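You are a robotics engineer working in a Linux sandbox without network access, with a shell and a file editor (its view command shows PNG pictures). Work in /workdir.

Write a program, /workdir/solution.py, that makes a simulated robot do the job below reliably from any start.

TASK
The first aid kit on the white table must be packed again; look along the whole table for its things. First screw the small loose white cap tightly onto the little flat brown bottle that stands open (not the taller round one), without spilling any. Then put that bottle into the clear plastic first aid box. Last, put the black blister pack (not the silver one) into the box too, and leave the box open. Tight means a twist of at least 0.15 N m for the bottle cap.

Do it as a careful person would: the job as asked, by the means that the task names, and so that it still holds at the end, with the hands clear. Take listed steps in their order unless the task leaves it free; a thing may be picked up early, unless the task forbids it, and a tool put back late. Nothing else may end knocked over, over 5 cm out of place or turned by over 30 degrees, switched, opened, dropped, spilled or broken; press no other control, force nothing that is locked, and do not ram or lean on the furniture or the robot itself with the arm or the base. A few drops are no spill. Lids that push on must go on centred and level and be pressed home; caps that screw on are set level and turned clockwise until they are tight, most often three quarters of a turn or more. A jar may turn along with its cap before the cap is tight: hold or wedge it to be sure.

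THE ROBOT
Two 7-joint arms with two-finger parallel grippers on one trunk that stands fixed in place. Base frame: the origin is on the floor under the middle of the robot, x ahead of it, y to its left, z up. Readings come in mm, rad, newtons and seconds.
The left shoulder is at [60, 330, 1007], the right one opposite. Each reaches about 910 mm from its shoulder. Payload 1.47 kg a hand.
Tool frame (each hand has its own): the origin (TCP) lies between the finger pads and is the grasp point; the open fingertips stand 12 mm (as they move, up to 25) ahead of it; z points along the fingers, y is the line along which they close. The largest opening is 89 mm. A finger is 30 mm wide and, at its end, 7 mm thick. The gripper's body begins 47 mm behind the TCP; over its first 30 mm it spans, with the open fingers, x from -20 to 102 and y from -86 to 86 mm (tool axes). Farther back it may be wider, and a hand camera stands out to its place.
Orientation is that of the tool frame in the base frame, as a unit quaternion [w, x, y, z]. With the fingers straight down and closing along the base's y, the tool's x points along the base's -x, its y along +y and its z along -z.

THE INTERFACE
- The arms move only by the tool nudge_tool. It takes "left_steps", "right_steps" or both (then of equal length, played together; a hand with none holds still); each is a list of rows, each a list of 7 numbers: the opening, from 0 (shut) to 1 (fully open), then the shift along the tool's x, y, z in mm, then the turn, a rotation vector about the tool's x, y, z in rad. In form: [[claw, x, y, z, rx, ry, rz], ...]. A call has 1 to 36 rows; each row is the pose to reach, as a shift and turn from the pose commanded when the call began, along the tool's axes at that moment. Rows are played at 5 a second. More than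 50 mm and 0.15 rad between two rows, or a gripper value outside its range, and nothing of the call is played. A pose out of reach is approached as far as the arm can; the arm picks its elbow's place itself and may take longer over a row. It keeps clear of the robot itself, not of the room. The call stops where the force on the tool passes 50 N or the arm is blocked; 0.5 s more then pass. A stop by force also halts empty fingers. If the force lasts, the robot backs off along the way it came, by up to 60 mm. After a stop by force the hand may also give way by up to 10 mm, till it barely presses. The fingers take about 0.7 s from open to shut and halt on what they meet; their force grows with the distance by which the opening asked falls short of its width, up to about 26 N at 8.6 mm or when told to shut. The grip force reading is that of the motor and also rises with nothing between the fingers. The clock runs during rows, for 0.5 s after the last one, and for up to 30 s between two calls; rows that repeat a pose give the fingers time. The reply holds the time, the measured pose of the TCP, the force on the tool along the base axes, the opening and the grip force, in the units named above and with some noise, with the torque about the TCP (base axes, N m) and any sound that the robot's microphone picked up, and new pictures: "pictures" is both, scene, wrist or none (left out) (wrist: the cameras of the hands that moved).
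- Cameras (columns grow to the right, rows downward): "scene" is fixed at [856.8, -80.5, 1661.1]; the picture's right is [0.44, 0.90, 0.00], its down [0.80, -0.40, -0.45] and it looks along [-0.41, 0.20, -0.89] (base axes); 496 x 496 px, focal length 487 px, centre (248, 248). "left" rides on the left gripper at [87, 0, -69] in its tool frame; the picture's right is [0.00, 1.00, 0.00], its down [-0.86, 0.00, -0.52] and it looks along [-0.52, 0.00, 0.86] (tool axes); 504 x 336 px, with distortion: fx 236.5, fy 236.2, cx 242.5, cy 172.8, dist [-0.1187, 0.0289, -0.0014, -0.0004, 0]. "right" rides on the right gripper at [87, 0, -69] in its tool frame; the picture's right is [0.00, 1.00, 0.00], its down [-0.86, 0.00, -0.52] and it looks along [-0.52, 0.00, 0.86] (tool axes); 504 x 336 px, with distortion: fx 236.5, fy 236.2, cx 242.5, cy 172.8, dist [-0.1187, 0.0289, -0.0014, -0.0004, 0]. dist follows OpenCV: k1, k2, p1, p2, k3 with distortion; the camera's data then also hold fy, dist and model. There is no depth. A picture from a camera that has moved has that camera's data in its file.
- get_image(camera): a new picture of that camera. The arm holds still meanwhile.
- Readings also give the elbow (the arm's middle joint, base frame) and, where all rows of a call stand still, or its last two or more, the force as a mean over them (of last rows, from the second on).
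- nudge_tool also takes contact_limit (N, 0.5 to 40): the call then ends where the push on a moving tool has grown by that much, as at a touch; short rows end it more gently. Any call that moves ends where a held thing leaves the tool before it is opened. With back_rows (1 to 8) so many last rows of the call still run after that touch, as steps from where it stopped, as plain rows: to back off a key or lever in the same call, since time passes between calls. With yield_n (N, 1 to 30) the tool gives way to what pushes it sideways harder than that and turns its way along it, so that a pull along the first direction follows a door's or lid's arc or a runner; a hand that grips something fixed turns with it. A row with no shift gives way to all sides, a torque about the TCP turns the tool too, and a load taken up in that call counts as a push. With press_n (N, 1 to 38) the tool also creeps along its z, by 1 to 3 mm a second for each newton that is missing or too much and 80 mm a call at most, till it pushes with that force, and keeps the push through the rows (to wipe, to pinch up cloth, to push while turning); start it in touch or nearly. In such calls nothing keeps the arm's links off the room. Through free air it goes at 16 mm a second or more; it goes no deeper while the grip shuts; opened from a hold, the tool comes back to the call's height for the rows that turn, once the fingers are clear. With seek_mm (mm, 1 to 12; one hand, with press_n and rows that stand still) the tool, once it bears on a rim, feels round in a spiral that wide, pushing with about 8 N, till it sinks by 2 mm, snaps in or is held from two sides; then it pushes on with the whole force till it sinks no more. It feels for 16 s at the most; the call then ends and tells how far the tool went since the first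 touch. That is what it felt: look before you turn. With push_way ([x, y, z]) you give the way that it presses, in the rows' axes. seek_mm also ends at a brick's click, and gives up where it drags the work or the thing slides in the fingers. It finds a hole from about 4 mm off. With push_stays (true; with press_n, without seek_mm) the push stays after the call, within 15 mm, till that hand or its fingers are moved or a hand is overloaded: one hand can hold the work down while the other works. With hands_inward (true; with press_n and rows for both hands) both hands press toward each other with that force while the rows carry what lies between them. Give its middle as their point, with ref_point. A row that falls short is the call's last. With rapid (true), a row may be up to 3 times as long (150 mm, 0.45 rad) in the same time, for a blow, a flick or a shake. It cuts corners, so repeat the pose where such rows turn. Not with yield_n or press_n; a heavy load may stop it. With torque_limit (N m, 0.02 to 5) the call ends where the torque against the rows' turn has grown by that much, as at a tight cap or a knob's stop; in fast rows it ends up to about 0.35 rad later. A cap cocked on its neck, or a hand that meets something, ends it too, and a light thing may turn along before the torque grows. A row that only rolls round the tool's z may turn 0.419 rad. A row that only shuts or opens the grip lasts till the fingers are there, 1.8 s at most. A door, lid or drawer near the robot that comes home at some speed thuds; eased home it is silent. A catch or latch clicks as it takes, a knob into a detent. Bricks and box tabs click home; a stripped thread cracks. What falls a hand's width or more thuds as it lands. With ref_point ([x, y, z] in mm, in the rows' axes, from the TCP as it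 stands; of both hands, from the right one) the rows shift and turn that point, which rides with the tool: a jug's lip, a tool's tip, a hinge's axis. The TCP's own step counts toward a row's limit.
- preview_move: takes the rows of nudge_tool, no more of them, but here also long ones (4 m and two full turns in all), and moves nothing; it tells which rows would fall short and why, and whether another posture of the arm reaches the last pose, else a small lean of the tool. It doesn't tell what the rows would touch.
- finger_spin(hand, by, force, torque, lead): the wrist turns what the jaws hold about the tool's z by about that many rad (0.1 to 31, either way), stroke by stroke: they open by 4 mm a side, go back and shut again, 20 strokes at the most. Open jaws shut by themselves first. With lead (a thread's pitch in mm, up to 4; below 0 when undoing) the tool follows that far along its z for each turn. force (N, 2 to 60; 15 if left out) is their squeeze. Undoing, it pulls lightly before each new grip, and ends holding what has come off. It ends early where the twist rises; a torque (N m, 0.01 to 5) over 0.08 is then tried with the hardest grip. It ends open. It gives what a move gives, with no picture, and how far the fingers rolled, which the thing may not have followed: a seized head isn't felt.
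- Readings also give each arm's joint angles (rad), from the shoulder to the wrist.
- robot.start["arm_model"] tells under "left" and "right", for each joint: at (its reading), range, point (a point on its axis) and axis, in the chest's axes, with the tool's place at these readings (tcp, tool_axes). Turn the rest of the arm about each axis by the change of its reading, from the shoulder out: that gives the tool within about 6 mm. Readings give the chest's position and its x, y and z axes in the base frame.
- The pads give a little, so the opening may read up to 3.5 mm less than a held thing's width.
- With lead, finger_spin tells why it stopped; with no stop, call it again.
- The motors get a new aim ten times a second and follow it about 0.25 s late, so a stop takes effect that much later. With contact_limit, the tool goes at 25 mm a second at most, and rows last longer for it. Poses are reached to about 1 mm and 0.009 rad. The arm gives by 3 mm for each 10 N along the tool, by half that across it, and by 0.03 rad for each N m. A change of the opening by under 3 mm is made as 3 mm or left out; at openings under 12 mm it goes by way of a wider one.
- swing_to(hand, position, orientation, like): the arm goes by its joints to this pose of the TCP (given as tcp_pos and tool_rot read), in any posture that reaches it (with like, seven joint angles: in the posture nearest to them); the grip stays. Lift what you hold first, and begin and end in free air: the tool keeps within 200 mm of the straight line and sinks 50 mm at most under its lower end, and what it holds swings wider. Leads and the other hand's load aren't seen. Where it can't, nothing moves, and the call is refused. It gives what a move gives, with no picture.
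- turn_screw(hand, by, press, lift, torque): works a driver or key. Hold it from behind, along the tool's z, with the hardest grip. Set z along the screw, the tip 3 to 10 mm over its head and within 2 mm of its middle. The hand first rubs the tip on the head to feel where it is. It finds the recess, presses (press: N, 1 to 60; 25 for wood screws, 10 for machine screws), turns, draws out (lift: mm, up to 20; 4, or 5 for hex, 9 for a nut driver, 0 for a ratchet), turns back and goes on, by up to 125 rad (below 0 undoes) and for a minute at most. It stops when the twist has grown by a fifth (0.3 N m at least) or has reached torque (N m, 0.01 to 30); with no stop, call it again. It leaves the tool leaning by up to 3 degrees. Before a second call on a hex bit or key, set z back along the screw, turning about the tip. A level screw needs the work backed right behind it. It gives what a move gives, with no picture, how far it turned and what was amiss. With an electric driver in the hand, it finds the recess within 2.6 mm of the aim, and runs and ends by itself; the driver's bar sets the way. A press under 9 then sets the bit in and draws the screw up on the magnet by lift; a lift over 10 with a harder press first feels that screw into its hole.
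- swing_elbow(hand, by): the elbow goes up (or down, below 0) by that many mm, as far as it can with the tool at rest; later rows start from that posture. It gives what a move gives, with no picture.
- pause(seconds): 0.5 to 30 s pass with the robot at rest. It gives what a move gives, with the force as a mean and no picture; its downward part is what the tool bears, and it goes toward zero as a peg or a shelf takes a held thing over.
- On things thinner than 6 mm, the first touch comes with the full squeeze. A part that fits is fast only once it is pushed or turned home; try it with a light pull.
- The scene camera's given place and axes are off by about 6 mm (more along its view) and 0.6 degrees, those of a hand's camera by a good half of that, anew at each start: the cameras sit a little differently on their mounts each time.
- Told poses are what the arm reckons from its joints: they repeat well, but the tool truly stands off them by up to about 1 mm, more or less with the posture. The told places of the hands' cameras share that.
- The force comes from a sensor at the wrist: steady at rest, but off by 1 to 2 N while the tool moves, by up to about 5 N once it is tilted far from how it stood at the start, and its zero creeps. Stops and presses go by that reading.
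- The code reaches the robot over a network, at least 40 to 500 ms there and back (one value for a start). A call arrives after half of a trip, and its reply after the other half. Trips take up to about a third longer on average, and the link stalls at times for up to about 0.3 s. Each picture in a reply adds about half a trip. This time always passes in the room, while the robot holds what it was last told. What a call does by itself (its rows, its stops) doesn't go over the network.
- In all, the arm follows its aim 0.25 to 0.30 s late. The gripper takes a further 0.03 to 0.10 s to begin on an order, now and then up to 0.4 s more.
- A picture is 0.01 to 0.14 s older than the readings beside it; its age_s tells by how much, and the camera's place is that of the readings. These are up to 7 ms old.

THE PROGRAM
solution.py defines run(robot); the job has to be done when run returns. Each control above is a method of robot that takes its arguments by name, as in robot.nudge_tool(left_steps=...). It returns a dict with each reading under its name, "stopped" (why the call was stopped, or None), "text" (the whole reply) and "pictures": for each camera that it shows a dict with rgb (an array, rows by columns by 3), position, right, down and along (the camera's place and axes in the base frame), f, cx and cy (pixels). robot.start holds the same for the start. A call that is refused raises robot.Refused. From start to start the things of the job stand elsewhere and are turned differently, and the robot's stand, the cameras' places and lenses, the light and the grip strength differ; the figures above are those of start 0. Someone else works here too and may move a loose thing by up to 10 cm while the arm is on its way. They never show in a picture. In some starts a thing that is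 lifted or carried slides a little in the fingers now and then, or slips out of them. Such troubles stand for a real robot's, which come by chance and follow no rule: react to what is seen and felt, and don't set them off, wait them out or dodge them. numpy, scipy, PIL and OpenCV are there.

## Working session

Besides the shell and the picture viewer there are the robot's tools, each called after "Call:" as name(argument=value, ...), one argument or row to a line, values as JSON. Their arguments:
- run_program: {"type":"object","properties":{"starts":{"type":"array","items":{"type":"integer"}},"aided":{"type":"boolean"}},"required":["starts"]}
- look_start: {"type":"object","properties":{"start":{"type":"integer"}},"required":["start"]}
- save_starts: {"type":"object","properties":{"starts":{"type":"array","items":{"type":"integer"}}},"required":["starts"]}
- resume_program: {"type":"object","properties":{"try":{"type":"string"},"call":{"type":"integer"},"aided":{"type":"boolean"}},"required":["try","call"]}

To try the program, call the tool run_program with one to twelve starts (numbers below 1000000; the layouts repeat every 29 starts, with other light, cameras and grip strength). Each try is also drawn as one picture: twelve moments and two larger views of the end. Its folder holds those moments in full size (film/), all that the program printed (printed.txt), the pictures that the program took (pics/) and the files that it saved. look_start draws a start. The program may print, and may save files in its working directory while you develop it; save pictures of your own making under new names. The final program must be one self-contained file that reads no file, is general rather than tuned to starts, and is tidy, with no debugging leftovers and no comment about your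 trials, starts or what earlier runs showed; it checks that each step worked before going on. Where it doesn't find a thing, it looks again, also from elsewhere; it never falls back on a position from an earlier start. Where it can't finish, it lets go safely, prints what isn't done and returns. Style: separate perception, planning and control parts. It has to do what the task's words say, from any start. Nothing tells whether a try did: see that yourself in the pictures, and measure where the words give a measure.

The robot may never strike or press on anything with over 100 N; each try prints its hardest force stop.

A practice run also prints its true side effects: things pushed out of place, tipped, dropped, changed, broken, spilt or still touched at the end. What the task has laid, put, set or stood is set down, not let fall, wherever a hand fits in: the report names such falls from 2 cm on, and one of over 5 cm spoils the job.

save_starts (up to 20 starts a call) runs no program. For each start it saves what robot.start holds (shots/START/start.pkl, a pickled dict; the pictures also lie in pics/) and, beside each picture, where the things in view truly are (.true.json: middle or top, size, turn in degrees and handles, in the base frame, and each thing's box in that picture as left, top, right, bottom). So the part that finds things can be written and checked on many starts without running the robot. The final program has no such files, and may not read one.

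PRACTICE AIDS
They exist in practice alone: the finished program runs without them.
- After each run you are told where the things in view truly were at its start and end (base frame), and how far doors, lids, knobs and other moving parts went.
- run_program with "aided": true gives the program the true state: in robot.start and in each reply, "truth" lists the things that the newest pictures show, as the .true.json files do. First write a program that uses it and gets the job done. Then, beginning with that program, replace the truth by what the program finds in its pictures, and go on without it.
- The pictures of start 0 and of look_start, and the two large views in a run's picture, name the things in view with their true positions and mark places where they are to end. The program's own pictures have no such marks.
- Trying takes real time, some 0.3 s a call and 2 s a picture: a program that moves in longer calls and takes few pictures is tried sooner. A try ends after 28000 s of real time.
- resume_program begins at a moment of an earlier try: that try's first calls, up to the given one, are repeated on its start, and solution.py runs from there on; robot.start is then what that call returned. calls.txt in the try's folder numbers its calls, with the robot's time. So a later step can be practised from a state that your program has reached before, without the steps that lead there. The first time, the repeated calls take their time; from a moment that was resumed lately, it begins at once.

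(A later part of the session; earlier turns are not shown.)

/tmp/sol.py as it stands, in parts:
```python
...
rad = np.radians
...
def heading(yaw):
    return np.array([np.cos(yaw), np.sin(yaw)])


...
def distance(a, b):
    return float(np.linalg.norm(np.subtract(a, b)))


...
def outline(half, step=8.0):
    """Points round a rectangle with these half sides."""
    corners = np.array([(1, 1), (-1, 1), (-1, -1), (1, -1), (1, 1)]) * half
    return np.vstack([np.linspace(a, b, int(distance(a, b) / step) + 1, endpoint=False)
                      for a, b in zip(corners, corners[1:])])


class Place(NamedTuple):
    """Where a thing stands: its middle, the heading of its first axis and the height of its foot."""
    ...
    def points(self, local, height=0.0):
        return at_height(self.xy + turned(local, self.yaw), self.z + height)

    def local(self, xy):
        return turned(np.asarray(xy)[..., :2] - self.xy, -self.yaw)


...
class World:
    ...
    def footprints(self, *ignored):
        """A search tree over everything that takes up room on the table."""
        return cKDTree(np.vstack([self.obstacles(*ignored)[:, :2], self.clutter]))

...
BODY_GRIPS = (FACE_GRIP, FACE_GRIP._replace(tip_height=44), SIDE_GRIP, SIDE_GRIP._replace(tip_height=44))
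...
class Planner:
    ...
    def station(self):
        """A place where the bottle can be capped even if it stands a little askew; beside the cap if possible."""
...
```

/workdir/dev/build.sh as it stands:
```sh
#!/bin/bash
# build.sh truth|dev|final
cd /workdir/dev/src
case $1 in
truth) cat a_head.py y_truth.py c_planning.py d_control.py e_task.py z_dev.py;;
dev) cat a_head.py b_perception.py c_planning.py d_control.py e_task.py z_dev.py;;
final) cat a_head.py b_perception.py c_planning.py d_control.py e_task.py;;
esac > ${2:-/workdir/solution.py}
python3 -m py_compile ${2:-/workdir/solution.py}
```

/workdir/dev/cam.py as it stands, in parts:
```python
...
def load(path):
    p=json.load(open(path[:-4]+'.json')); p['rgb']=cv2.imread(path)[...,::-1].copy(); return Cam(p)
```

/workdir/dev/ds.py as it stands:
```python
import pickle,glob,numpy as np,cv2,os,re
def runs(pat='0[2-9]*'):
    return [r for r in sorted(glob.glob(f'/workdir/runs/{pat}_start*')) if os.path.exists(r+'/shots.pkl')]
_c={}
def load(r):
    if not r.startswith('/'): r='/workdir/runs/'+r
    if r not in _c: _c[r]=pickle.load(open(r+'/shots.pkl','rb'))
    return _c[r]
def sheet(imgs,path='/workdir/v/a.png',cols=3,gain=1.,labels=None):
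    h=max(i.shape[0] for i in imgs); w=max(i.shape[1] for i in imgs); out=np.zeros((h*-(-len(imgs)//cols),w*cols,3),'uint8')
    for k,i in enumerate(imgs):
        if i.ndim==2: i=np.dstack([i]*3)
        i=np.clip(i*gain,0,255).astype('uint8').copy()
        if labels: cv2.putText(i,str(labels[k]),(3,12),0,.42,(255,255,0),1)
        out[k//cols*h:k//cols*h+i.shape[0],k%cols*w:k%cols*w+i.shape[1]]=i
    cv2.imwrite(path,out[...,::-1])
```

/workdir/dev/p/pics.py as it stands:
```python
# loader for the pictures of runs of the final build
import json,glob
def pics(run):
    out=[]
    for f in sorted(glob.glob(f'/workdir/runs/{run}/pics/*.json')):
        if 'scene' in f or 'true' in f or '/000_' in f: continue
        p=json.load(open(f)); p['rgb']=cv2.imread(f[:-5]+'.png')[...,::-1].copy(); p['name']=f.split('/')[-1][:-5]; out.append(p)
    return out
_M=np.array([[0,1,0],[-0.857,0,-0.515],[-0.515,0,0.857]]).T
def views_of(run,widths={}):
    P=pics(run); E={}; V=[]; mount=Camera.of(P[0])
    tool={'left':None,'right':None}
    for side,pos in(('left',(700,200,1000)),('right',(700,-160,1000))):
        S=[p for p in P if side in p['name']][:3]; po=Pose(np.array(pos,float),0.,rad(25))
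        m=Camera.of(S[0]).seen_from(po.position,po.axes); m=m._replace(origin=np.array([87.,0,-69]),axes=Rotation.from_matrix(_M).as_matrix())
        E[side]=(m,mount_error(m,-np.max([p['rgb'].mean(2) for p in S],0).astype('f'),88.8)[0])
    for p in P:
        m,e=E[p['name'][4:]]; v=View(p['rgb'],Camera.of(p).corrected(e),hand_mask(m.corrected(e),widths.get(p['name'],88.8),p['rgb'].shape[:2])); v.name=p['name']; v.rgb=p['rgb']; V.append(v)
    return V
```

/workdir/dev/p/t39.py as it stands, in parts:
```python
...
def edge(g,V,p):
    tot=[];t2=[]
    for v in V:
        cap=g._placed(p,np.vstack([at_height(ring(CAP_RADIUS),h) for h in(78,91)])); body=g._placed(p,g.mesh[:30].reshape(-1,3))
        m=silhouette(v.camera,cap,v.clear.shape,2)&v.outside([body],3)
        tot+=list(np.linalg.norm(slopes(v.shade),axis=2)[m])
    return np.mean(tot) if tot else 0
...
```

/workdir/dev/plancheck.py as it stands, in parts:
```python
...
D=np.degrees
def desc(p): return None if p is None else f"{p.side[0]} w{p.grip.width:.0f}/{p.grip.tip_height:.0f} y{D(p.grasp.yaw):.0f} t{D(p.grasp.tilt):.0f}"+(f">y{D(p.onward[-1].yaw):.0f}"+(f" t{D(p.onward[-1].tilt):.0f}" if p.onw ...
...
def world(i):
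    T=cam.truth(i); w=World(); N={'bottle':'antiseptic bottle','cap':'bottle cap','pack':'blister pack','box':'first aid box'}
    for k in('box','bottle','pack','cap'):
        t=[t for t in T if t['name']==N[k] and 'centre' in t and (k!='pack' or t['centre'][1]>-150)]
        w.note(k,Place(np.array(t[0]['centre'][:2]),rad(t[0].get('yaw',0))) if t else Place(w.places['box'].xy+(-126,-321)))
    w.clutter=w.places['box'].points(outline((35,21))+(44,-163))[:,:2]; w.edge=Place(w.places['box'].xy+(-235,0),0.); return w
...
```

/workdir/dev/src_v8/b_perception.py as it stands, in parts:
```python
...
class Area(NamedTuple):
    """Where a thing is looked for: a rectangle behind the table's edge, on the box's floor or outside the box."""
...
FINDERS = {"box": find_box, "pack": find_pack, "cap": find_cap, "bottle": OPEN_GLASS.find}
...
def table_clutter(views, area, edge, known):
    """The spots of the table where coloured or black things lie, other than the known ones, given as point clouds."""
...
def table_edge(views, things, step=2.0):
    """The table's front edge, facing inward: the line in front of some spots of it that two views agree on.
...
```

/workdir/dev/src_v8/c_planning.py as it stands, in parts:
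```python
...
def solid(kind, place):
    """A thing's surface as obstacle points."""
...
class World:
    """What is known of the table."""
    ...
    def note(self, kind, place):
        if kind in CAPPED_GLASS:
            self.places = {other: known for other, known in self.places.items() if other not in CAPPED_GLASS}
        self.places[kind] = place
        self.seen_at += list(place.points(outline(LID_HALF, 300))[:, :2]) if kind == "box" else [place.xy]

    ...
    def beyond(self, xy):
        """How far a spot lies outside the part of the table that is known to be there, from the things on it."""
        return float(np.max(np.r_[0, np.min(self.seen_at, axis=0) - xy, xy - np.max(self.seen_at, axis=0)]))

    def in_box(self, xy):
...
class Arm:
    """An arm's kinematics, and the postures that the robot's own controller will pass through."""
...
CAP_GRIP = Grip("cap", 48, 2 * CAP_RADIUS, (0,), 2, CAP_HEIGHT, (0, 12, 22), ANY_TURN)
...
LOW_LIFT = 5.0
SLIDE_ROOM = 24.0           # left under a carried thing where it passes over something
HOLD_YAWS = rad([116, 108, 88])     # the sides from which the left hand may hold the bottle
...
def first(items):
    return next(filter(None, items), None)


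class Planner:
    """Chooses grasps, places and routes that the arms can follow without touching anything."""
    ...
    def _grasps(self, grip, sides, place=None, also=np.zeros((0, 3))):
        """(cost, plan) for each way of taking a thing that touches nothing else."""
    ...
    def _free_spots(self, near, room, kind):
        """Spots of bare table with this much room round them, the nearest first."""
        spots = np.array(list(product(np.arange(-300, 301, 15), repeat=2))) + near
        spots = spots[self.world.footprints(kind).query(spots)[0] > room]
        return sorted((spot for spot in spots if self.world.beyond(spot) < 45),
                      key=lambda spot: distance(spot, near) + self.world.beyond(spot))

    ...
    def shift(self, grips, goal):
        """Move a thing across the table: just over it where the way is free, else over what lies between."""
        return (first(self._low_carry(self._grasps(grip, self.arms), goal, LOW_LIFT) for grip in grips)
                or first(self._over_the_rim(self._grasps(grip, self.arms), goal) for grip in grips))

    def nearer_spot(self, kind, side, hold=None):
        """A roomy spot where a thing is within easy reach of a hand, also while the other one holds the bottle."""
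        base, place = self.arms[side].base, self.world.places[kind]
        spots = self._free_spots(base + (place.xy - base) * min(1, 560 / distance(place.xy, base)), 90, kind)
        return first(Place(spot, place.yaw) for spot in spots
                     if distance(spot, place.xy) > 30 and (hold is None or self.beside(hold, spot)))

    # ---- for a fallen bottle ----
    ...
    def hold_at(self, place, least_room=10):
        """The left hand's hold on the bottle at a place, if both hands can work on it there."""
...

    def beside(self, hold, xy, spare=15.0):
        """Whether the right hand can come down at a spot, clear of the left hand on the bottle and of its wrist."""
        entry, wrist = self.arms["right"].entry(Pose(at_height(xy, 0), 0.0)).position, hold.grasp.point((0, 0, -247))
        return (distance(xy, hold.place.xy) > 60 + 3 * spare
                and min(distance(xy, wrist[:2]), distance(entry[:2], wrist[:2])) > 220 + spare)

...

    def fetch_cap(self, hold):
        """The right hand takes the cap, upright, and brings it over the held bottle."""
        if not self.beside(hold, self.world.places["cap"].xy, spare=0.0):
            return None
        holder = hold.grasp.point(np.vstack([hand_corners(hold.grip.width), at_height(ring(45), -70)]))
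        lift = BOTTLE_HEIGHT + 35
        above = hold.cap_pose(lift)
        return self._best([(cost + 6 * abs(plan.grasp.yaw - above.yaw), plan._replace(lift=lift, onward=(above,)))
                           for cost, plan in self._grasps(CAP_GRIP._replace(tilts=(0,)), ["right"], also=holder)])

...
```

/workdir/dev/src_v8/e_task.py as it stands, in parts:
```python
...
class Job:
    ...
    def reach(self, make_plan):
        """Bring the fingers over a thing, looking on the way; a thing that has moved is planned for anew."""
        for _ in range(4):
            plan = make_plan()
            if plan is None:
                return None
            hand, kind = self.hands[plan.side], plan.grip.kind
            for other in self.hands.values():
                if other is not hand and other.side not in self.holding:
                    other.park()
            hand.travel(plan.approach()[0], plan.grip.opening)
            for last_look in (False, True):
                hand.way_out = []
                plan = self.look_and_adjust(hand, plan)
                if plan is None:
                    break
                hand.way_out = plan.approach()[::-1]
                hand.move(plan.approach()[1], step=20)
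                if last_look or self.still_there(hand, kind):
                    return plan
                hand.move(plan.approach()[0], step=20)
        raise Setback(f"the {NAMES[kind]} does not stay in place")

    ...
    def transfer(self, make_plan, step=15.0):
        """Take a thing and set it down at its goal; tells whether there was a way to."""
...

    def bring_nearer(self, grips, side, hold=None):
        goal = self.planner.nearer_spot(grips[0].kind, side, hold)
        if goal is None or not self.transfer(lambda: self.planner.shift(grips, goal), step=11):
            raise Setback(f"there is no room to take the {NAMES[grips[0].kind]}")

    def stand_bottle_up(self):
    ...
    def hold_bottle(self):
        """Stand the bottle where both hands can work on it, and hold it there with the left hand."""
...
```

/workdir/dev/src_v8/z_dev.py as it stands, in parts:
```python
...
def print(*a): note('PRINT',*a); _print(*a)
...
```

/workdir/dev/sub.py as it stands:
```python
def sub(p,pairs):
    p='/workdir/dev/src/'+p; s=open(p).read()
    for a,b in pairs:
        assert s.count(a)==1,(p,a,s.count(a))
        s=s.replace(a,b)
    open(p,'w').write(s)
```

View /workdir/dev/m044.png

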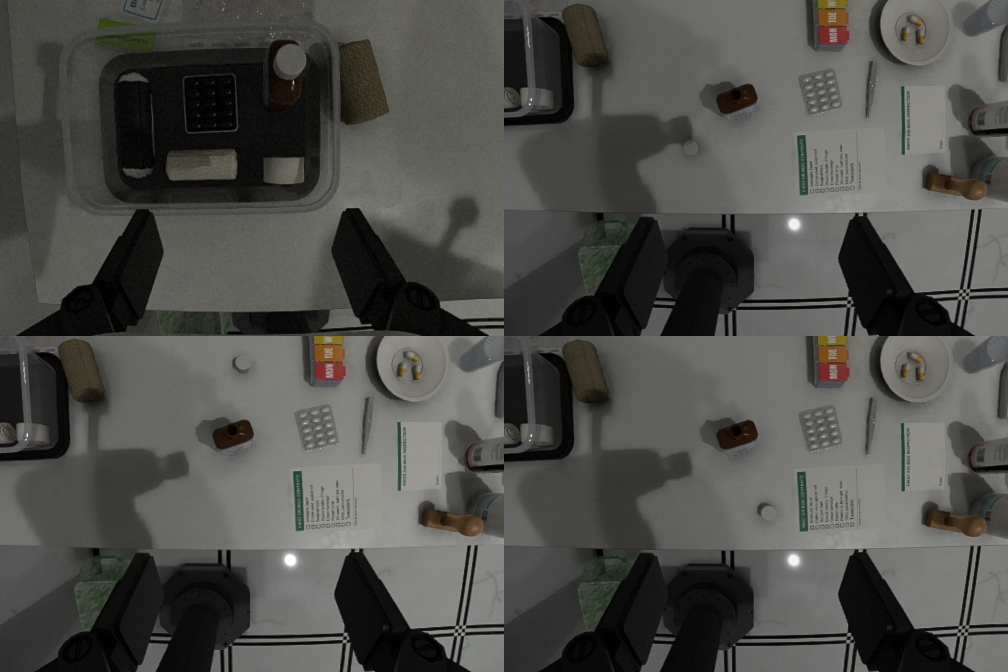

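```bash
cd /workdir/dev; ls ../shots | head -3; cat > p/n226.py <<'E'
exec(open('/workdir/dev/p/h.py').read()); exec(open('/workdir/dev/p/pics.py').read())
import pickle
start=pickle.load(open('/workdir/shots/23/start.pkl','rb'))
arms={s:Arm(start,s) for s in('left','right')}
V=views_of('044_start226')[:6]
TA=(np.array([260.0, -900.0]), np.array([1000.0, 540.0]))
w=World()
for k in('box','bottle','cap','pack'):
    w.note(k,FINDERS[k](V,Area(*TA,w.places.get('box')))); print(k,w.places[k])
w.edge=table_edge(V,w.seen_at)
w.clutter=table_clutter(V,Area(*TA),w.edge,[solid(k,p) for k,p in w.places.items()])
pl=Planner(arms,w)
hold=pl.hold_at(w.places['bottle']); print('hold',hold is not None,'fetch',pl.fetch_cap(hold) is not None)
pickle.dump((w.places,w.seen_at,w.clutter,w.edge),open('/tmp/w226.pkl','wb'))
for _ in range(3):
    t=time.time(); g=pl.nearer_spot('cap','right',hold); print(g,time.time()-t, pl.shift([CAP_GRIP],g) is not None)
    w.note('cap',g); f=pl.fetch_cap(hold); print(' fetch',f is not None)
    if f: break
E
python3 p/n226.py
```

```text
0
1
10
box Place(xy=array([736.27550568, 212.67482261]), yaw=np.float64(0.016118819504679298), z=730.0)
bottle Place(xy=array([ 671.89858846, -182.04671414]), yaw=np.float64(1.9701630155288867), z=730.0)
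cap Place(xy=array([ 610.01366951, -108.3755692 ]), yaw=np.float64(0.0), z=730.0)
pack Place(xy=array([763.23775276, 401.51103115]), yaw=np.float64(1.1210079875654617), z=730.0)
hold True fetch False
Place(xy=array([ 789.33125602, -210.73660075]), yaw=np.float64(0.0), z=730.0) 0.023326873779296875 True
 fetch False
Place(xy=array([ 582.56160449, -239.63877536]), yaw=np.float64(0.0), z=730.0) 0.039278507232666016 True
 fetch True
```

```bash
cd /workdir/dev; cat pc.sh; cat sub.py; f=$(grep -o '[a-z_/]*\.py' pc.sh | tail -1); echo $f; sed -n 1,70p $f
```

```text
cd /workdir/dev; ./build.sh final /tmp/sol.py; export OMP_NUM_THREADS=1 OPENBLAS_NUM_THREADS=1; (python3 plancheck.py $(seq 0 14) > /tmp/a.txt &  python3 plancheck.py $(seq 15 28) >/tmp/b.txt; wait); cat /tmp/a.txt /tmp/b.txt | sed 's/| cap r/|/; s/->y-20 t0//'
def sub(p,pairs):
    p='/workdir/dev/src/'+p; s=open(p).read()
    for a,b in pairs:
        assert s.count(a)==1,(p,a,s.count(a))
        s=s.replace(a,b)
    open(p,'w').write(s)
plancheck.py
import sys,time; sys.path[:0]=['/tmp','/workdir/dev']
from sol import *
import cam
D=np.degrees
def desc(p): return None if p is None else f"{p.side[0]} w{p.grip.width:.0f}/{p.grip.tip_height:.0f} y{D(p.grasp.yaw):.0f} t{D(p.grasp.tilt):.0f}"+(f">y{D(p.onward[-1].yaw):.0f}"+(f" t{D(p.onward[-1].tilt):.0f}" if p.onward[-1].tilt!=p.grasp.tilt else '')+f" n{len(p.onward)}" if p.onward else '')
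G=lambda c,h:np.array(list(product(np.linspace(-h[0],h[0],int(h[0]/3)),np.linspace(-h[1],h[1],int(h[1]/3)))))+c
def world(i):
    T=cam.truth(i); w=World(); N={'bottle':'antiseptic bottle','cap':'bottle cap','pack':'blister pack','box':'first aid box'}
    for k in('box','bottle','pack','cap'):
        t=[t for t in T if t['name']==N[k] and 'centre' in t and (k!='pack' or t['centre'][1]>-150)]
        w.note(k,Place(np.array(t[0]['centre'][:2]),rad(t[0].get('yaw',0))) if t else Place(w.places['box'].xy+(-126,-321)))
    w.clutter=w.places['box'].points(outline((35,21))+(44,-163))[:,:2]; w.edge=Place(w.places['box'].xy+(-235,0),0.); return w
R=lambda v:'(%d,%d)'%tuple(np.round(v))
if __name__=='__main__':
  for i in map(int,sys.argv[1:]) if sys.argv[1:] else range(29):
    t0=time.time(); S=cam.start(i); arms={s:Arm(S,s) for s in('left','right')}; w=world(i); P=Planner(arms,w); box=w.places['box']
    st=P.station(); out=[str(i),R(box.xy),'W',st and R(st.xy)]
    if st:
        out+=['|',desc(P.shift(BODY_GRIPS,st))]; w.note('bottle',st); out+=['| cap',bool(P.fetch_cap(HoldPlan.at(st)))]; del w.places['cap']
        w.contents=box.points(np.vstack([G((-47,-81),(13,21)),G((-42,6),(14,35)),G((0,77),(55,18))]))[:,:2]; t1=time.time(); p=P.stow_bottle(); out+=['| B',desc(p),'%.0fs'%(time.time()-t1)]
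        if p:
            out+=[R(box.local(p.goal.xy)),round(clearance(p.onward[-1],p.grip.width+10,w.obstacles('bottle')))]; w.note('bottle',p.goal); out+=['| T',bool(P.edge_touch())]
            for k in range(3):
                p=P.stow_pack()
                if p: break
                q=P.drag_pack(); out+=['| D',desc(q)]
                if not q: break
                out+=[R(box.local(q.goal.xy))]; w.note('pack',q.goal)
            out+=['| P',desc(p)]
            if p: out+=[R(box.local(p.goal.xy)),round(Berth(p.goal,p.onward[-1]).gaps(w.obstacles('pack')).min())]
    print(*out,'%.0fs'%(time.time()-t0),flush=True)
```

```bash
cd /workdir/dev; cat > capcheck.py <<'E'
import sys; from plancheck import *
from collections import Counter
rng=np.random.default_rng(int(sys.argv[1])); C=Counter(); worst=0
for n in range(int(sys.argv[2])):
    i=n%29; S=cam.start(i); arms={s:Arm(S,s) for s in('left','right')}
    while True:
        w=world(i); box=w.places['box']; P=Planner(arms,w)
        w.clutter=np.vstack([w.clutter,box.points(outline((95,22))+(115,-533))[:,:2]])
        b=w.places['bottle']; c=w.places['cap']
        if n%2: b=Place(np.array([box.xy[0]+rng.uniform(-190,40),rng.uniform(-240,60)]),rad(rng.uniform(80,130)))
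        c=Place(c.xy+rng.uniform(0,100)*heading(rng.uniform(0,7))*(rng.random()<0.7))
        if distance(b.xy,c.xy)>55 and w.edge.local(c.xy)[0]>20 and w.footprints('bottle','cap').query(b.xy)[0]>45: break
    w.seen_at=[]; [w.note(k,p) for k,p in dict(w.places,bottle=b,cap=c).items()]
    log=''; t0=time.time()
    for attempt in range(6):
        hold=P.hold_at(w.places['bottle'])
        if not hold:
            st=P.station()
            if not st or not P.shift(BODY_GRIPS,st): log+='B!'; break
            w.note('bottle',st); hold=P.hold_at(st); log+='b'
        if P.fetch_cap(hold): log+='F'; break
        t=time.time(); g=P.nearer_spot('cap','right',hold); worst=max(worst,time.time()-t)
        if not g: log+='N!'; break
        if not P.shift([CAP_GRIP],g): log+='S!'; break
        w.note('cap',g); log+='c'
    C[log]+=1
    if '!' in log or 'cc' in log: print(i,log,R(box.xy),'b',R(b.xy),R(w.places['bottle'].xy),'c',R(c.xy),R(w.places['cap'].xy),flush=True)
print(dict(C),'worst %.1fs'%worst)
E
./build.sh final /tmp/sol.py; export OMP_NUM_THREADS=1 OPENBLAS_NUM_THREADS=1; (timeout 550 python3 capcheck.py 1 87 >/tmp/a.txt 2>&1 & timeout 550 python3 capcheck.py 2 87 > /tmp/b.txt 2>&1; wait); cat /tmp/a.txt /tmp/b.txt
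```

```text
11 N! (736,211) b (727,-183) (727,-183) c (610,-110) (610,-110)
3 cccF (736,211) b (636,-184) (636,-184) c (610,-110) (746,-198)
```

```bash
cd /workdir/dev; sed -i "s/ and w.footprints('bottle','cap').query(b.xy)\[0\]>45: break/ and (n%2==0 or w.footprints('bottle','cap').query(b.xy)[0]>45): break/" capcheck.py
export OMP_NUM_THREADS=1 OPENBLAS_NUM_THREADS=1
echo before; (timeout 250 python3 capcheck.py 1 116 >/tmp/a.txt 2>&1 & timeout 250 python3 capcheck.py 2 116 > /tmp/b.txt 2>&1; wait); cat /tmp/a.txt /tmp/b.txt
python3 - <<'E'
import sys; sys.path.insert(0,'/workdir/dev')
from sub import sub
sub('c_planning.py',[('''        spots = self._free_spots(base + (place.xy - base) * min(1, 560 / distance(place.xy, base)), 90, kind)
        return first(Place(spot, place.yaw) for spot in spots
                     if distance(spot, place.xy) > 30 and (hold is None or self.beside(hold, spot)))
''','''        handy = base + (place.xy - base) * min(1, 560 / distance(place.xy, base))
        goals = (Place(spot, place.yaw) for room in (90, 65) for spot in self._free_spots(handy, room, kind)
                 if distance(spot, place.xy) > 30)
        return first(goal for goal in goals
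                     if hold is None or (self.beside(hold, goal.xy) and self.fetch_cap(hold, goal)))
'''),('''    def fetch_cap(self, hold):
        """The right hand takes the cap, upright, and brings it over the held bottle."""
        if not self.beside(hold, self.world.places["cap"].xy, spare=0.0):
''','''    def fetch_cap(self, hold, cap=None):
        """The right hand takes the cap, upright, and brings it over the held bottle."""
        cap = cap or self.world.places["cap"]
        if not self.beside(hold, cap.xy, spare=0.0):
'''),('''["right"], also=holder)])''','''["right"], cap, holder)])''')])
E
./build.sh final /tmp/sol.py; echo after; (timeout 250 python3 capcheck.py 1 116 >/tmp/a.txt 2>&1 & timeout 250 python3 capcheck.py 2 116 > /tmp/b.txt 2>&1; wait); cat /tmp/a.txt /tmp/b.txt
```

```text
before
11 N! (736,211) b (727,-183) (727,-183) c (610,-110) (610,-110)
16 ccF (786,211) b (623,-132) (623,-132) c (645,-52) (722,-188)
23 cS! (736,211) b (671,-183) (671,-183) c (599,-111) (834,-194)
23 cS! (736,211) b (671,-183) (671,-183) c (610,-110) (820,-197)
{'bF': 90, 'cF': 15, 'F': 7, 'N!': 1, 'ccF': 1, 'cS!': 2} worst 0.0s
3 cccF (736,211) b (636,-184) (636,-184) c (610,-110) (746,-198)
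17 ccF (786,211) b (607,-123) (607,-123) c (712,-108) (715,-149)
27 S! (736,211) b (593,-163) (593,-163) c (610,-110) (610,-110)
10 N! (786,261) b (649,-220) (649,-220) c (689,-39) (689,-39)
16 ccF (786,211) b (692,-160) (692,-160) c (657,-105) (594,-220)
20 N! (736,261) b (739,-135) (739,-135) c (606,-62) (606,-62)
21 N! (736,211) b (640,-204) (640,-204) c (610,-110) (610,-110)
{'bF': 93, 'cF': 6, 'F': 9, 'cccF': 1, 'ccF': 2, 'S!': 1, 'N!': 3, 'bcF': 1} worst 0.0s
after
11 N! (736,211) b (727,-183) (727,-183) c (610,-110) (610,-110)
23 N! (736,211) b (671,-183) (671,-183) c (599,-111) (599,-111)
23 N! (736,211) b (671,-183) (671,-183) c (610,-110) (610,-110)
{'bF': 90, 'cF': 16, 'F': 7, 'N!': 3} worst 0.7s
27 S! (736,211) b (593,-163) (593,-163) c (610,-110) (610,-110)
16 N! (786,211) b (692,-160) (692,-160) c (657,-105) (657,-105)
20 N! (736,261) b (739,-135) (739,-135) c (606,-62) (606,-62)
{'bF': 93, 'cF': 10, 'F': 9, 'S!': 1, 'N!': 2, 'bcF': 1} worst 0.6s
```

```bash
cd /workdir/dev; python3 - <<'E'
import sys; sys.path.insert(0,'/workdir/dev')
from sub import sub
sub('c_planning.py',[('''    def nearer_spot(self, kind, side, hold=None):
        """A roomy spot where a thing is within easy reach of a hand, also while the other one holds the bottle."""
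        base, place = self.arms[side].base, self.world.places[kind]
''','''    def bring_nearer(self, grips, side, hold=None):
        """Move a thing to a roomy spot within easy reach of a hand, also while the other one holds the bottle."""
        kind = grips[0].kind
        base, place = self.arms[side].base, self.world.places[kind]
'''),('''        return first(goal for goal in goals
                     if hold is None or (self.beside(hold, goal.xy) and self.fetch_cap(hold, goal)))
''','''        useful = (goal for goal in goals if hold is None or (self.beside(hold, goal.xy) and self.fetch_cap(hold, goal)))
        return first(self.shift(grips, goal) for goal in islice(useful, 4))
'''),('''    def beside(self, hold, xy, spare=15.0):
''','''    def hold_bottle(self, choosy):
        """The hold on the bottle where it stands; if choosy, only where there is a way to get the cap to it."""
        hold = self.hold_at(self.world.places["bottle"])
        if hold is None or self.world.capped or not choosy:
            return hold
        return hold if self.fetch_cap(hold) or self.bring_nearer([CAP_GRIP], "right", hold) else None

    def beside(self, hold, xy, spare=15.0):
''')])
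sub('e_task.py',[('''        goal = self.planner.nearer_spot(grips[0].kind, side, hold)
        if goal is None or not self.transfer(lambda: self.planner.shift(grips, goal), step=11):
''','''        if not self.transfer(partial(self.planner.bring_nearer, grips, side, hold), step=11):
'''),('''        for _ in range(4):
            hold = self.reach(lambda: self.planner.hold_at(self.world.places["bottle"]))
''','''        for moves in range(4):
            hold = self.reach(partial(self.planner.hold_bottle, choosy=moves == 0))
''')])
s=open('capcheck.py').read()
s=s.replace("hold=P.hold_at(w.places['bottle'])","t=time.time(); hold=P.hold_bottle(True); worst=max(worst,time.time()-t)")
s=s.replace("g=P.nearer_spot('cap','right',hold)","g=P.bring_nearer([CAP_GRIP],'right',hold)").replace("        if not P.shift([CAP_GRIP],g): log+='S!'; break\n","").replace("w.note('cap',g)","w.note('cap',g.goal)")
open('capcheck.py','w').write(s)
E
grep -n "nearer_spot" src/*.py; export OMP_NUM_THREADS=1 OPENBLAS_NUM_THREADS=1
./build.sh final /tmp/sol.py; (timeout 560 python3 capcheck.py 1 348 >/tmp/a.txt 2>&1 & timeout 560 python3 capcheck.py 2 348 > /tmp/b.txt 2>&1; wait); cat /tmp/a.txt /tmp/b.txt
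```

```text
28 B! (686,211) b (627,33) (627,33) c (612,-53) (612,-53)
{'bF': 280, 'cF': 37, 'F': 28, 'bcF': 2, 'B!': 1} worst 1.4s
{'bF': 285, 'cF': 36, 'F': 24, 'bcF': 3} worst 1.9s
```

```bash
cd /workdir/dev; cat > /tmp/q.py <<'E'
import sys; sys.path.insert(0,'/workdir/dev')
from plancheck import *
S=cam.start(28); arms={s:Arm(S,s) for s in('left','right')}; w=world(28); P=Planner(arms,w)
print(w.places['bottle'],D(w.places['bottle'].yaw))
w.seen_at=[]; [w.note(k,p) for k,p in dict(w.places,cap=Place(np.array([612.,-53]))).items()]
st=P.station(); print(st, [len(P._grasps(g,arms)) for g in BODY_GRIPS])
if st: print(desc(P.shift(BODY_GRIPS,st)))
print(np.min(w.seen_at,0),np.max(w.seen_at,0),len(P._free_spots(np.array([570.,-20]),60,'bottle')))
print(np.array(P._free_spots(np.array([570.,-20]),60,'bottle'))[:30].tolist())
E
python3 /tmp/q.py
```

```text
Place(xy=array([ 582., -232.]), yaw=np.float64(-2.705260340591211), z=730.0) -155.0
Place(xy=array([540.1,  25. ]), yaw=np.float64(2.0245819323134224), z=730.0) [10, 10, 11, 11]
r w28/34 y25 t0>y-64 n3
[ 582. -232.] [773.15115249 391.        ] 310
[[570.0, 10.0], [585.0, 25.0], [555.0, -5.0], [600.0, 25.0], [570.0, 25.0], [555.0, 10.0], [615.0, 25.0], [540.0, -20.0], [555.0, 25.0], [630.0, 25.0], [540.0, -35.0], [540.0, -5.0], [540.0, -50.0], [540.0, 10.0], [555.0, 40.0], [540.0, -65.0], [540.0, 25.0], [585.0, -125.0], [540.0, -80.0], [540.0, 40.0], [600.0, -125.0], [615.0, -125.0], [570.0, -125.0], [555.0, -110.0], [585.0, -140.0], [630.0, -125.0], [690.0, -35.0], [540.0, -95.0], [540.0, 55.0], [600.0, -140.0]]
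```

```bash
cd /workdir/dev; cat > /tmp/q.py <<'E'
import sys; sys.path.insert(0,'/workdir/dev')
from plancheck import *
S=cam.start(28); arms={s:Arm(S,s) for s in('left','right')}
for yaw in (80,95,110,125):
    w=world(28); P=Planner(arms,w)
    w.seen_at=[]; [w.note(k,p) for k,p in dict(w.places,cap=Place(np.array([612.,-53])),bottle=Place(np.array([627.,33]),rad(yaw))).items()]
    st=P.station(); print(yaw,st, [len(P._grasps(g,arms)) for g in BODY_GRIPS], st and desc(P.shift(BODY_GRIPS,st)))
print(np.min(w.seen_at,0),np.max(w.seen_at,0),len(P._free_spots(np.array([570.,-20]),60,'bottle')))
E
python3 /tmp/q.py
```

```text
80 None [14, 14, 0, 0] None
95 None [15, 15, 0, 0] None
110 None [15, 15, 0, 0] None
125 None [15, 15, 2, 0] None
[598.84884751 -53.        ] [773.15115249 391.        ] 63
```

```bash
cd /workdir/dev; cat > /tmp/q2.py <<'E'
import sys; sys.path.insert(0,'/workdir/dev')
from plancheck import *
o=[]
for i in range(29):
    S=cam.start(i); arms={s:Arm(S,s) for s in('left','right')}; w=world(i); P=Planner(arms,w); st=P.station()
    o.append('%d:box%d in%.0f y%.0f'%(i,w.places['box'].xy[0],w.edge.local(st.xy)[0],st.xy[1]))
print('; '.join(o))
E
python3 /tmp/q2.py; grep -n "beyond\|_free_spots" src/[a-e]*.py | cut -c1-170
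```

```text
0:box736 in84 y-5; 1:box686 in89 y55; 2:box736 in54 y-20; 3:box736 in54 y-20; 4:box636 in94 y-5; 5:box686 in89 y-5; 6:box736 in84 y-5; 7:box686 in89 y-5; 8:box786 in19 y-20; 9:box536 in359 y-35; 10:box786 in19 y-5; 11:box736 in54 y-20; 12:box636 in94 y-5; 13:box736 in69 y-5; 14:box786 in19 y-20; 15:box736 in69 y-5; 16:box786 in34 y-20; 17:box786 in34 y-20; 18:box686 in89 y-5; 19:box736 in84 y-5; 20:box736 in69 y40; 21:box736 in84 y-5; 22:box686 in89 y-5; 23:box736 in99 y-5; 24:box736 in69 y40; 25:box736 in69 y-5; 26:box686 in89 y-5; 27:box736 in69 y-5; 28:box686 in89 y-5
src/c_planning.py:76:    def beyond(self, xy):
src/c_planning.py:87:        """How far left the arm may go: the wall is some way beyond anything that lies on the table."""
src/c_planning.py:353:    def _free_spots(self, near, room, kind):
src/c_planning.py:357:        return sorted((spot for spot in spots if self.world.beyond(spot) < 45),
src/c_planning.py:358:                      key=lambda spot: distance(spot, near) + self.world.beyond(spot))
src/c_planning.py:373:                corners = [spot for spot in self._free_spots((start + goal) / 2, room, kind)
src/c_planning.py:427:        goals = (Place(spot, place.yaw) for room in (90, 65) for spot in self._free_spots(handy, room, kind)
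src/c_planning.py:450:                 for spot in self._free_spots(self.world.places[kind].xy, 80, kind)[::4]
src/c_planning.py:461:        spots = [spot for spot in self._free_spots(place.xy, 80, kind) if distance(spot, place.xy) > 30]
src/c_planning.py:495:        places = [Place(spot, yaw) for spot in self._free_spots(between_hands, 60, "bottle")[:300] for yaw in HOLD_YAWS]
src/c_planning.py:623:        spots = self._free_spots(start.xy - inset / 2 * heading(edge.yaw), 75, "pack")
```

```bash
cd /workdir/dev; python3 - <<'E'
import sys; sys.path.insert(0,'/workdir/dev')
from sub import sub
sub('c_planning.py',[('''        """How far a spot lies outside the part of the table that is known to be there, from the things on it."""
        return float(np.max(np.r_[0, np.min(self.seen_at, axis=0) - xy, xy - np.max(self.seen_at, axis=0)]))
''','''        """How far a spot lies beside or behind the part of the table that the things on it show to be there."""
        low, high = np.min(self.seen_at, axis=0), np.max(self.seen_at, axis=0)
        return float(max(0, low[1] - xy[1], *(xy - high)))
'''),('''        spots = spots[self.world.footprints(kind).query(spots)[0] > room]
''','''        spots = spots[self.world.edge.local(spots)[:, 0] > EDGE_ROOM]
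        spots = spots[self.world.footprints(kind).query(spots)[0] > room]
'''),('''SLIDE_ROOM = 24.0 ''','''EDGE_ROOM = 55.0            # things are set down at least this far inside the table's edge
SLIDE_ROOM = 24.0 ''')])
E
export OMP_NUM_THREADS=1 OPENBLAS_NUM_THREADS=1; timeout 400 ./pc.sh > /tmp/pc.txt; grep -c "P l" /tmp/pc.txt; grep -c "None\|False" /tmp/pc.txt; cut -d'|' -f1-3 /tmp/pc.txt | tr '\n' ';'; echo; python3 /tmp/q2.py; python3 /tmp/q.py
```

```text
29
0
0 (736,211) W (570,-5) | r w28/34 y77 t0>y116 n2 | cap True ;1 (686,261) W (525,40) | r w28/34 y58 t0>y116 n2 | cap True ;2 (736,211) W (570,-5) | l w28/34 y-73 t0>y-64 n2 | cap True ;3 (736,211) W (570,-5) | r w28/34 y59 t0>y116 n2 | cap True ;4 (636,211) W (495,-5) | r w52/34 y15 t12>y26 n3 | cap True ;5 (686,211) W (540,-5) | l w28/34 y-26 t0>y-64 n2 | cap True ;6 (736,211) W (570,-5) | r w28/34 y52 t0>y116 n2 | cap True ;7 (686,211) W (540,-5) | r w28/34 y53 t0>y116 n3 | cap True ;8 (786,211) W (615,-5) | l w28/34 y52 t0>y116 n2 | cap True ;9 (536,211) W (660,-35) | r w28/34 y-13 t0>y-92 n2 | cap True ;10 (786,261) W (615,40) | r w28/34 y63 t0>y116 n2 | cap True ;11 (736,211) W (570,-5) | l w28/34 y-108 t0>y-64 n2 | cap True ;12 (636,211) W (495,-5) | l w52/34 y2 t0>y26 n3 | cap True ;13 (736,211) W (570,-5) | r w28/34 y31 t0>y116 n2 | cap True ;14 (786,211) W (615,-5) | r w28/34 y69 t12>y116 n3 | cap True ;15 (736,211) W (570,-5) | l w28/34 y-52 t0>y-64 n2 | cap True ;16 (786,211) W (615,-5) | l w28/34 y-59 t22>y-64 n2 | cap True ;17 (786,211) W (615,-5) | l w28/34 y34 t0>y116 n2 | cap True ;18 (686,211) W (540,-5) | l w28/34 y38 t0>y116 n2 | cap True ;19 (736,211) W (570,-5) | r w28/34 y-36 t0>y-64 n3 | cap True ;20 (736,261) W (570,40) | l w52/34 y19 t0>y26 n2 | cap True ;21 (736,211) W (570,-5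) | r w28/34 y60 t30>y116 n3 | cap True ;22 (686,211) W (540,-5) | l w28/34 y19 t0>y-64 n2 | cap True ;23 (736,211) W (570,-5) | r w28/34 y-70 t0>y-64 n3 | cap True ;24 (736,261) W (570,40) | l w28/34 y24 t0>y-64 n2 | cap True ;25 (736,211) W (570,-5) | l w28/34 y-1 t0>y-64 n2 | cap True ;26 (686,211) W (540,-5) | l w28/34 y4 t0>y-64 n2 | cap True ;27 (736,211) W (570,-5) | l w28/34 y-21 t0>y-64 n2 | cap True ;28 (686,211) W (540,-5) | r w28/34 y25 t0>y-64 n3 | cap True ;
0:box736 in69 y-5; 1:box686 in74 y40; 2:box736 in69 y-5; 3:box736 in69 y-5; 4:box636 in94 y-5; 5:box686 in89 y-5; 6:box736 in69 y-5; 7:box686 in89 y-5; 8:box786 in64 y-5; 9:box536 in359 y-35; 10:box786 in64 y40; 11:box736 in69 y-5; 12:box636 in94 y-5; 13:box736 in69 y-5; 14:box786 in64 y-5; 15:box736 in69 y-5; 16:box786 in64 y-5; 17:box786 in64 y-5; 18:box686 in89 y-5; 19:box736 in69 y-5; 20:box736 in69 y40; 21:box736 in69 y-5; 22:box686 in89 y-5; 23:box736 in69 y-5; 24:box736 in69 y40; 25:box736 in69 y-5; 26:box686 in89 y-5; 27:box736 in69 y-5; 28:box686 in89 y-5
80 Place(xy=array([525.1,  10. ]), yaw=np.float64(2.0245819323134224), z=730.0) [14, 14, 0, 0] l w28/34 y-100 t0>y-64 n2
95 Place(xy=array([525.1,  10. ]), yaw=np.float64(2.0245819323134224), z=730.0) [15, 15, 0, 0] l w28/34 y-85 t0>y-64 n2
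110 Place(xy=array([525.1,  10. ]), yaw=np.float64(2.0245819323134224), z=730.0) [15, 15, 0, 0] l w28/34 y-70 t0>y-64 n2
125 Place(xy=array([525.1,  10. ]), yaw=np.float64(2.0245819323134224), z=730.0) [15, 15, 2, 0] l w28/34 y-55 t0>y-64 n2
[598.84884751 -53.        ] [773.15115249 391.        ] 140
```

```bash
cd /workdir/dev; export OMP_NUM_THREADS=1 OPENBLAS_NUM_THREADS=1; (timeout 560 python3 capcheck.py 1 348 >/tmp/a.txt 2>&1 & timeout 560 python3 capcheck.py 3 348 > /tmp/b.txt 2>&1; wait); cat /tmp/a.txt /tmp/b.txt
```

```text
{'bF': 285, 'cF': 33, 'F': 28, 'bcF': 2} worst 1.4s
{'bF': 290, 'cF': 34, 'F': 20, 'bcF': 4} worst 4.0s
```

```bash
cd /workdir/dev; ./build.sh final; cp -r src src_v9; cd ..; awk 'length>120{print FILENAME": "FNR}' solution.py; md5sum solution.py; grep -n "EDGE_ROOM" solution.py
```

```text
241871752bb5a65c293b4ac744703a98  solution.py
956:EDGE_ROOM = 55.0            # things are set down at least this far inside the table's edge
1106:        spots = spots[self.world.edge.local(spots)[:, 0] > EDGE_ROOM]
```

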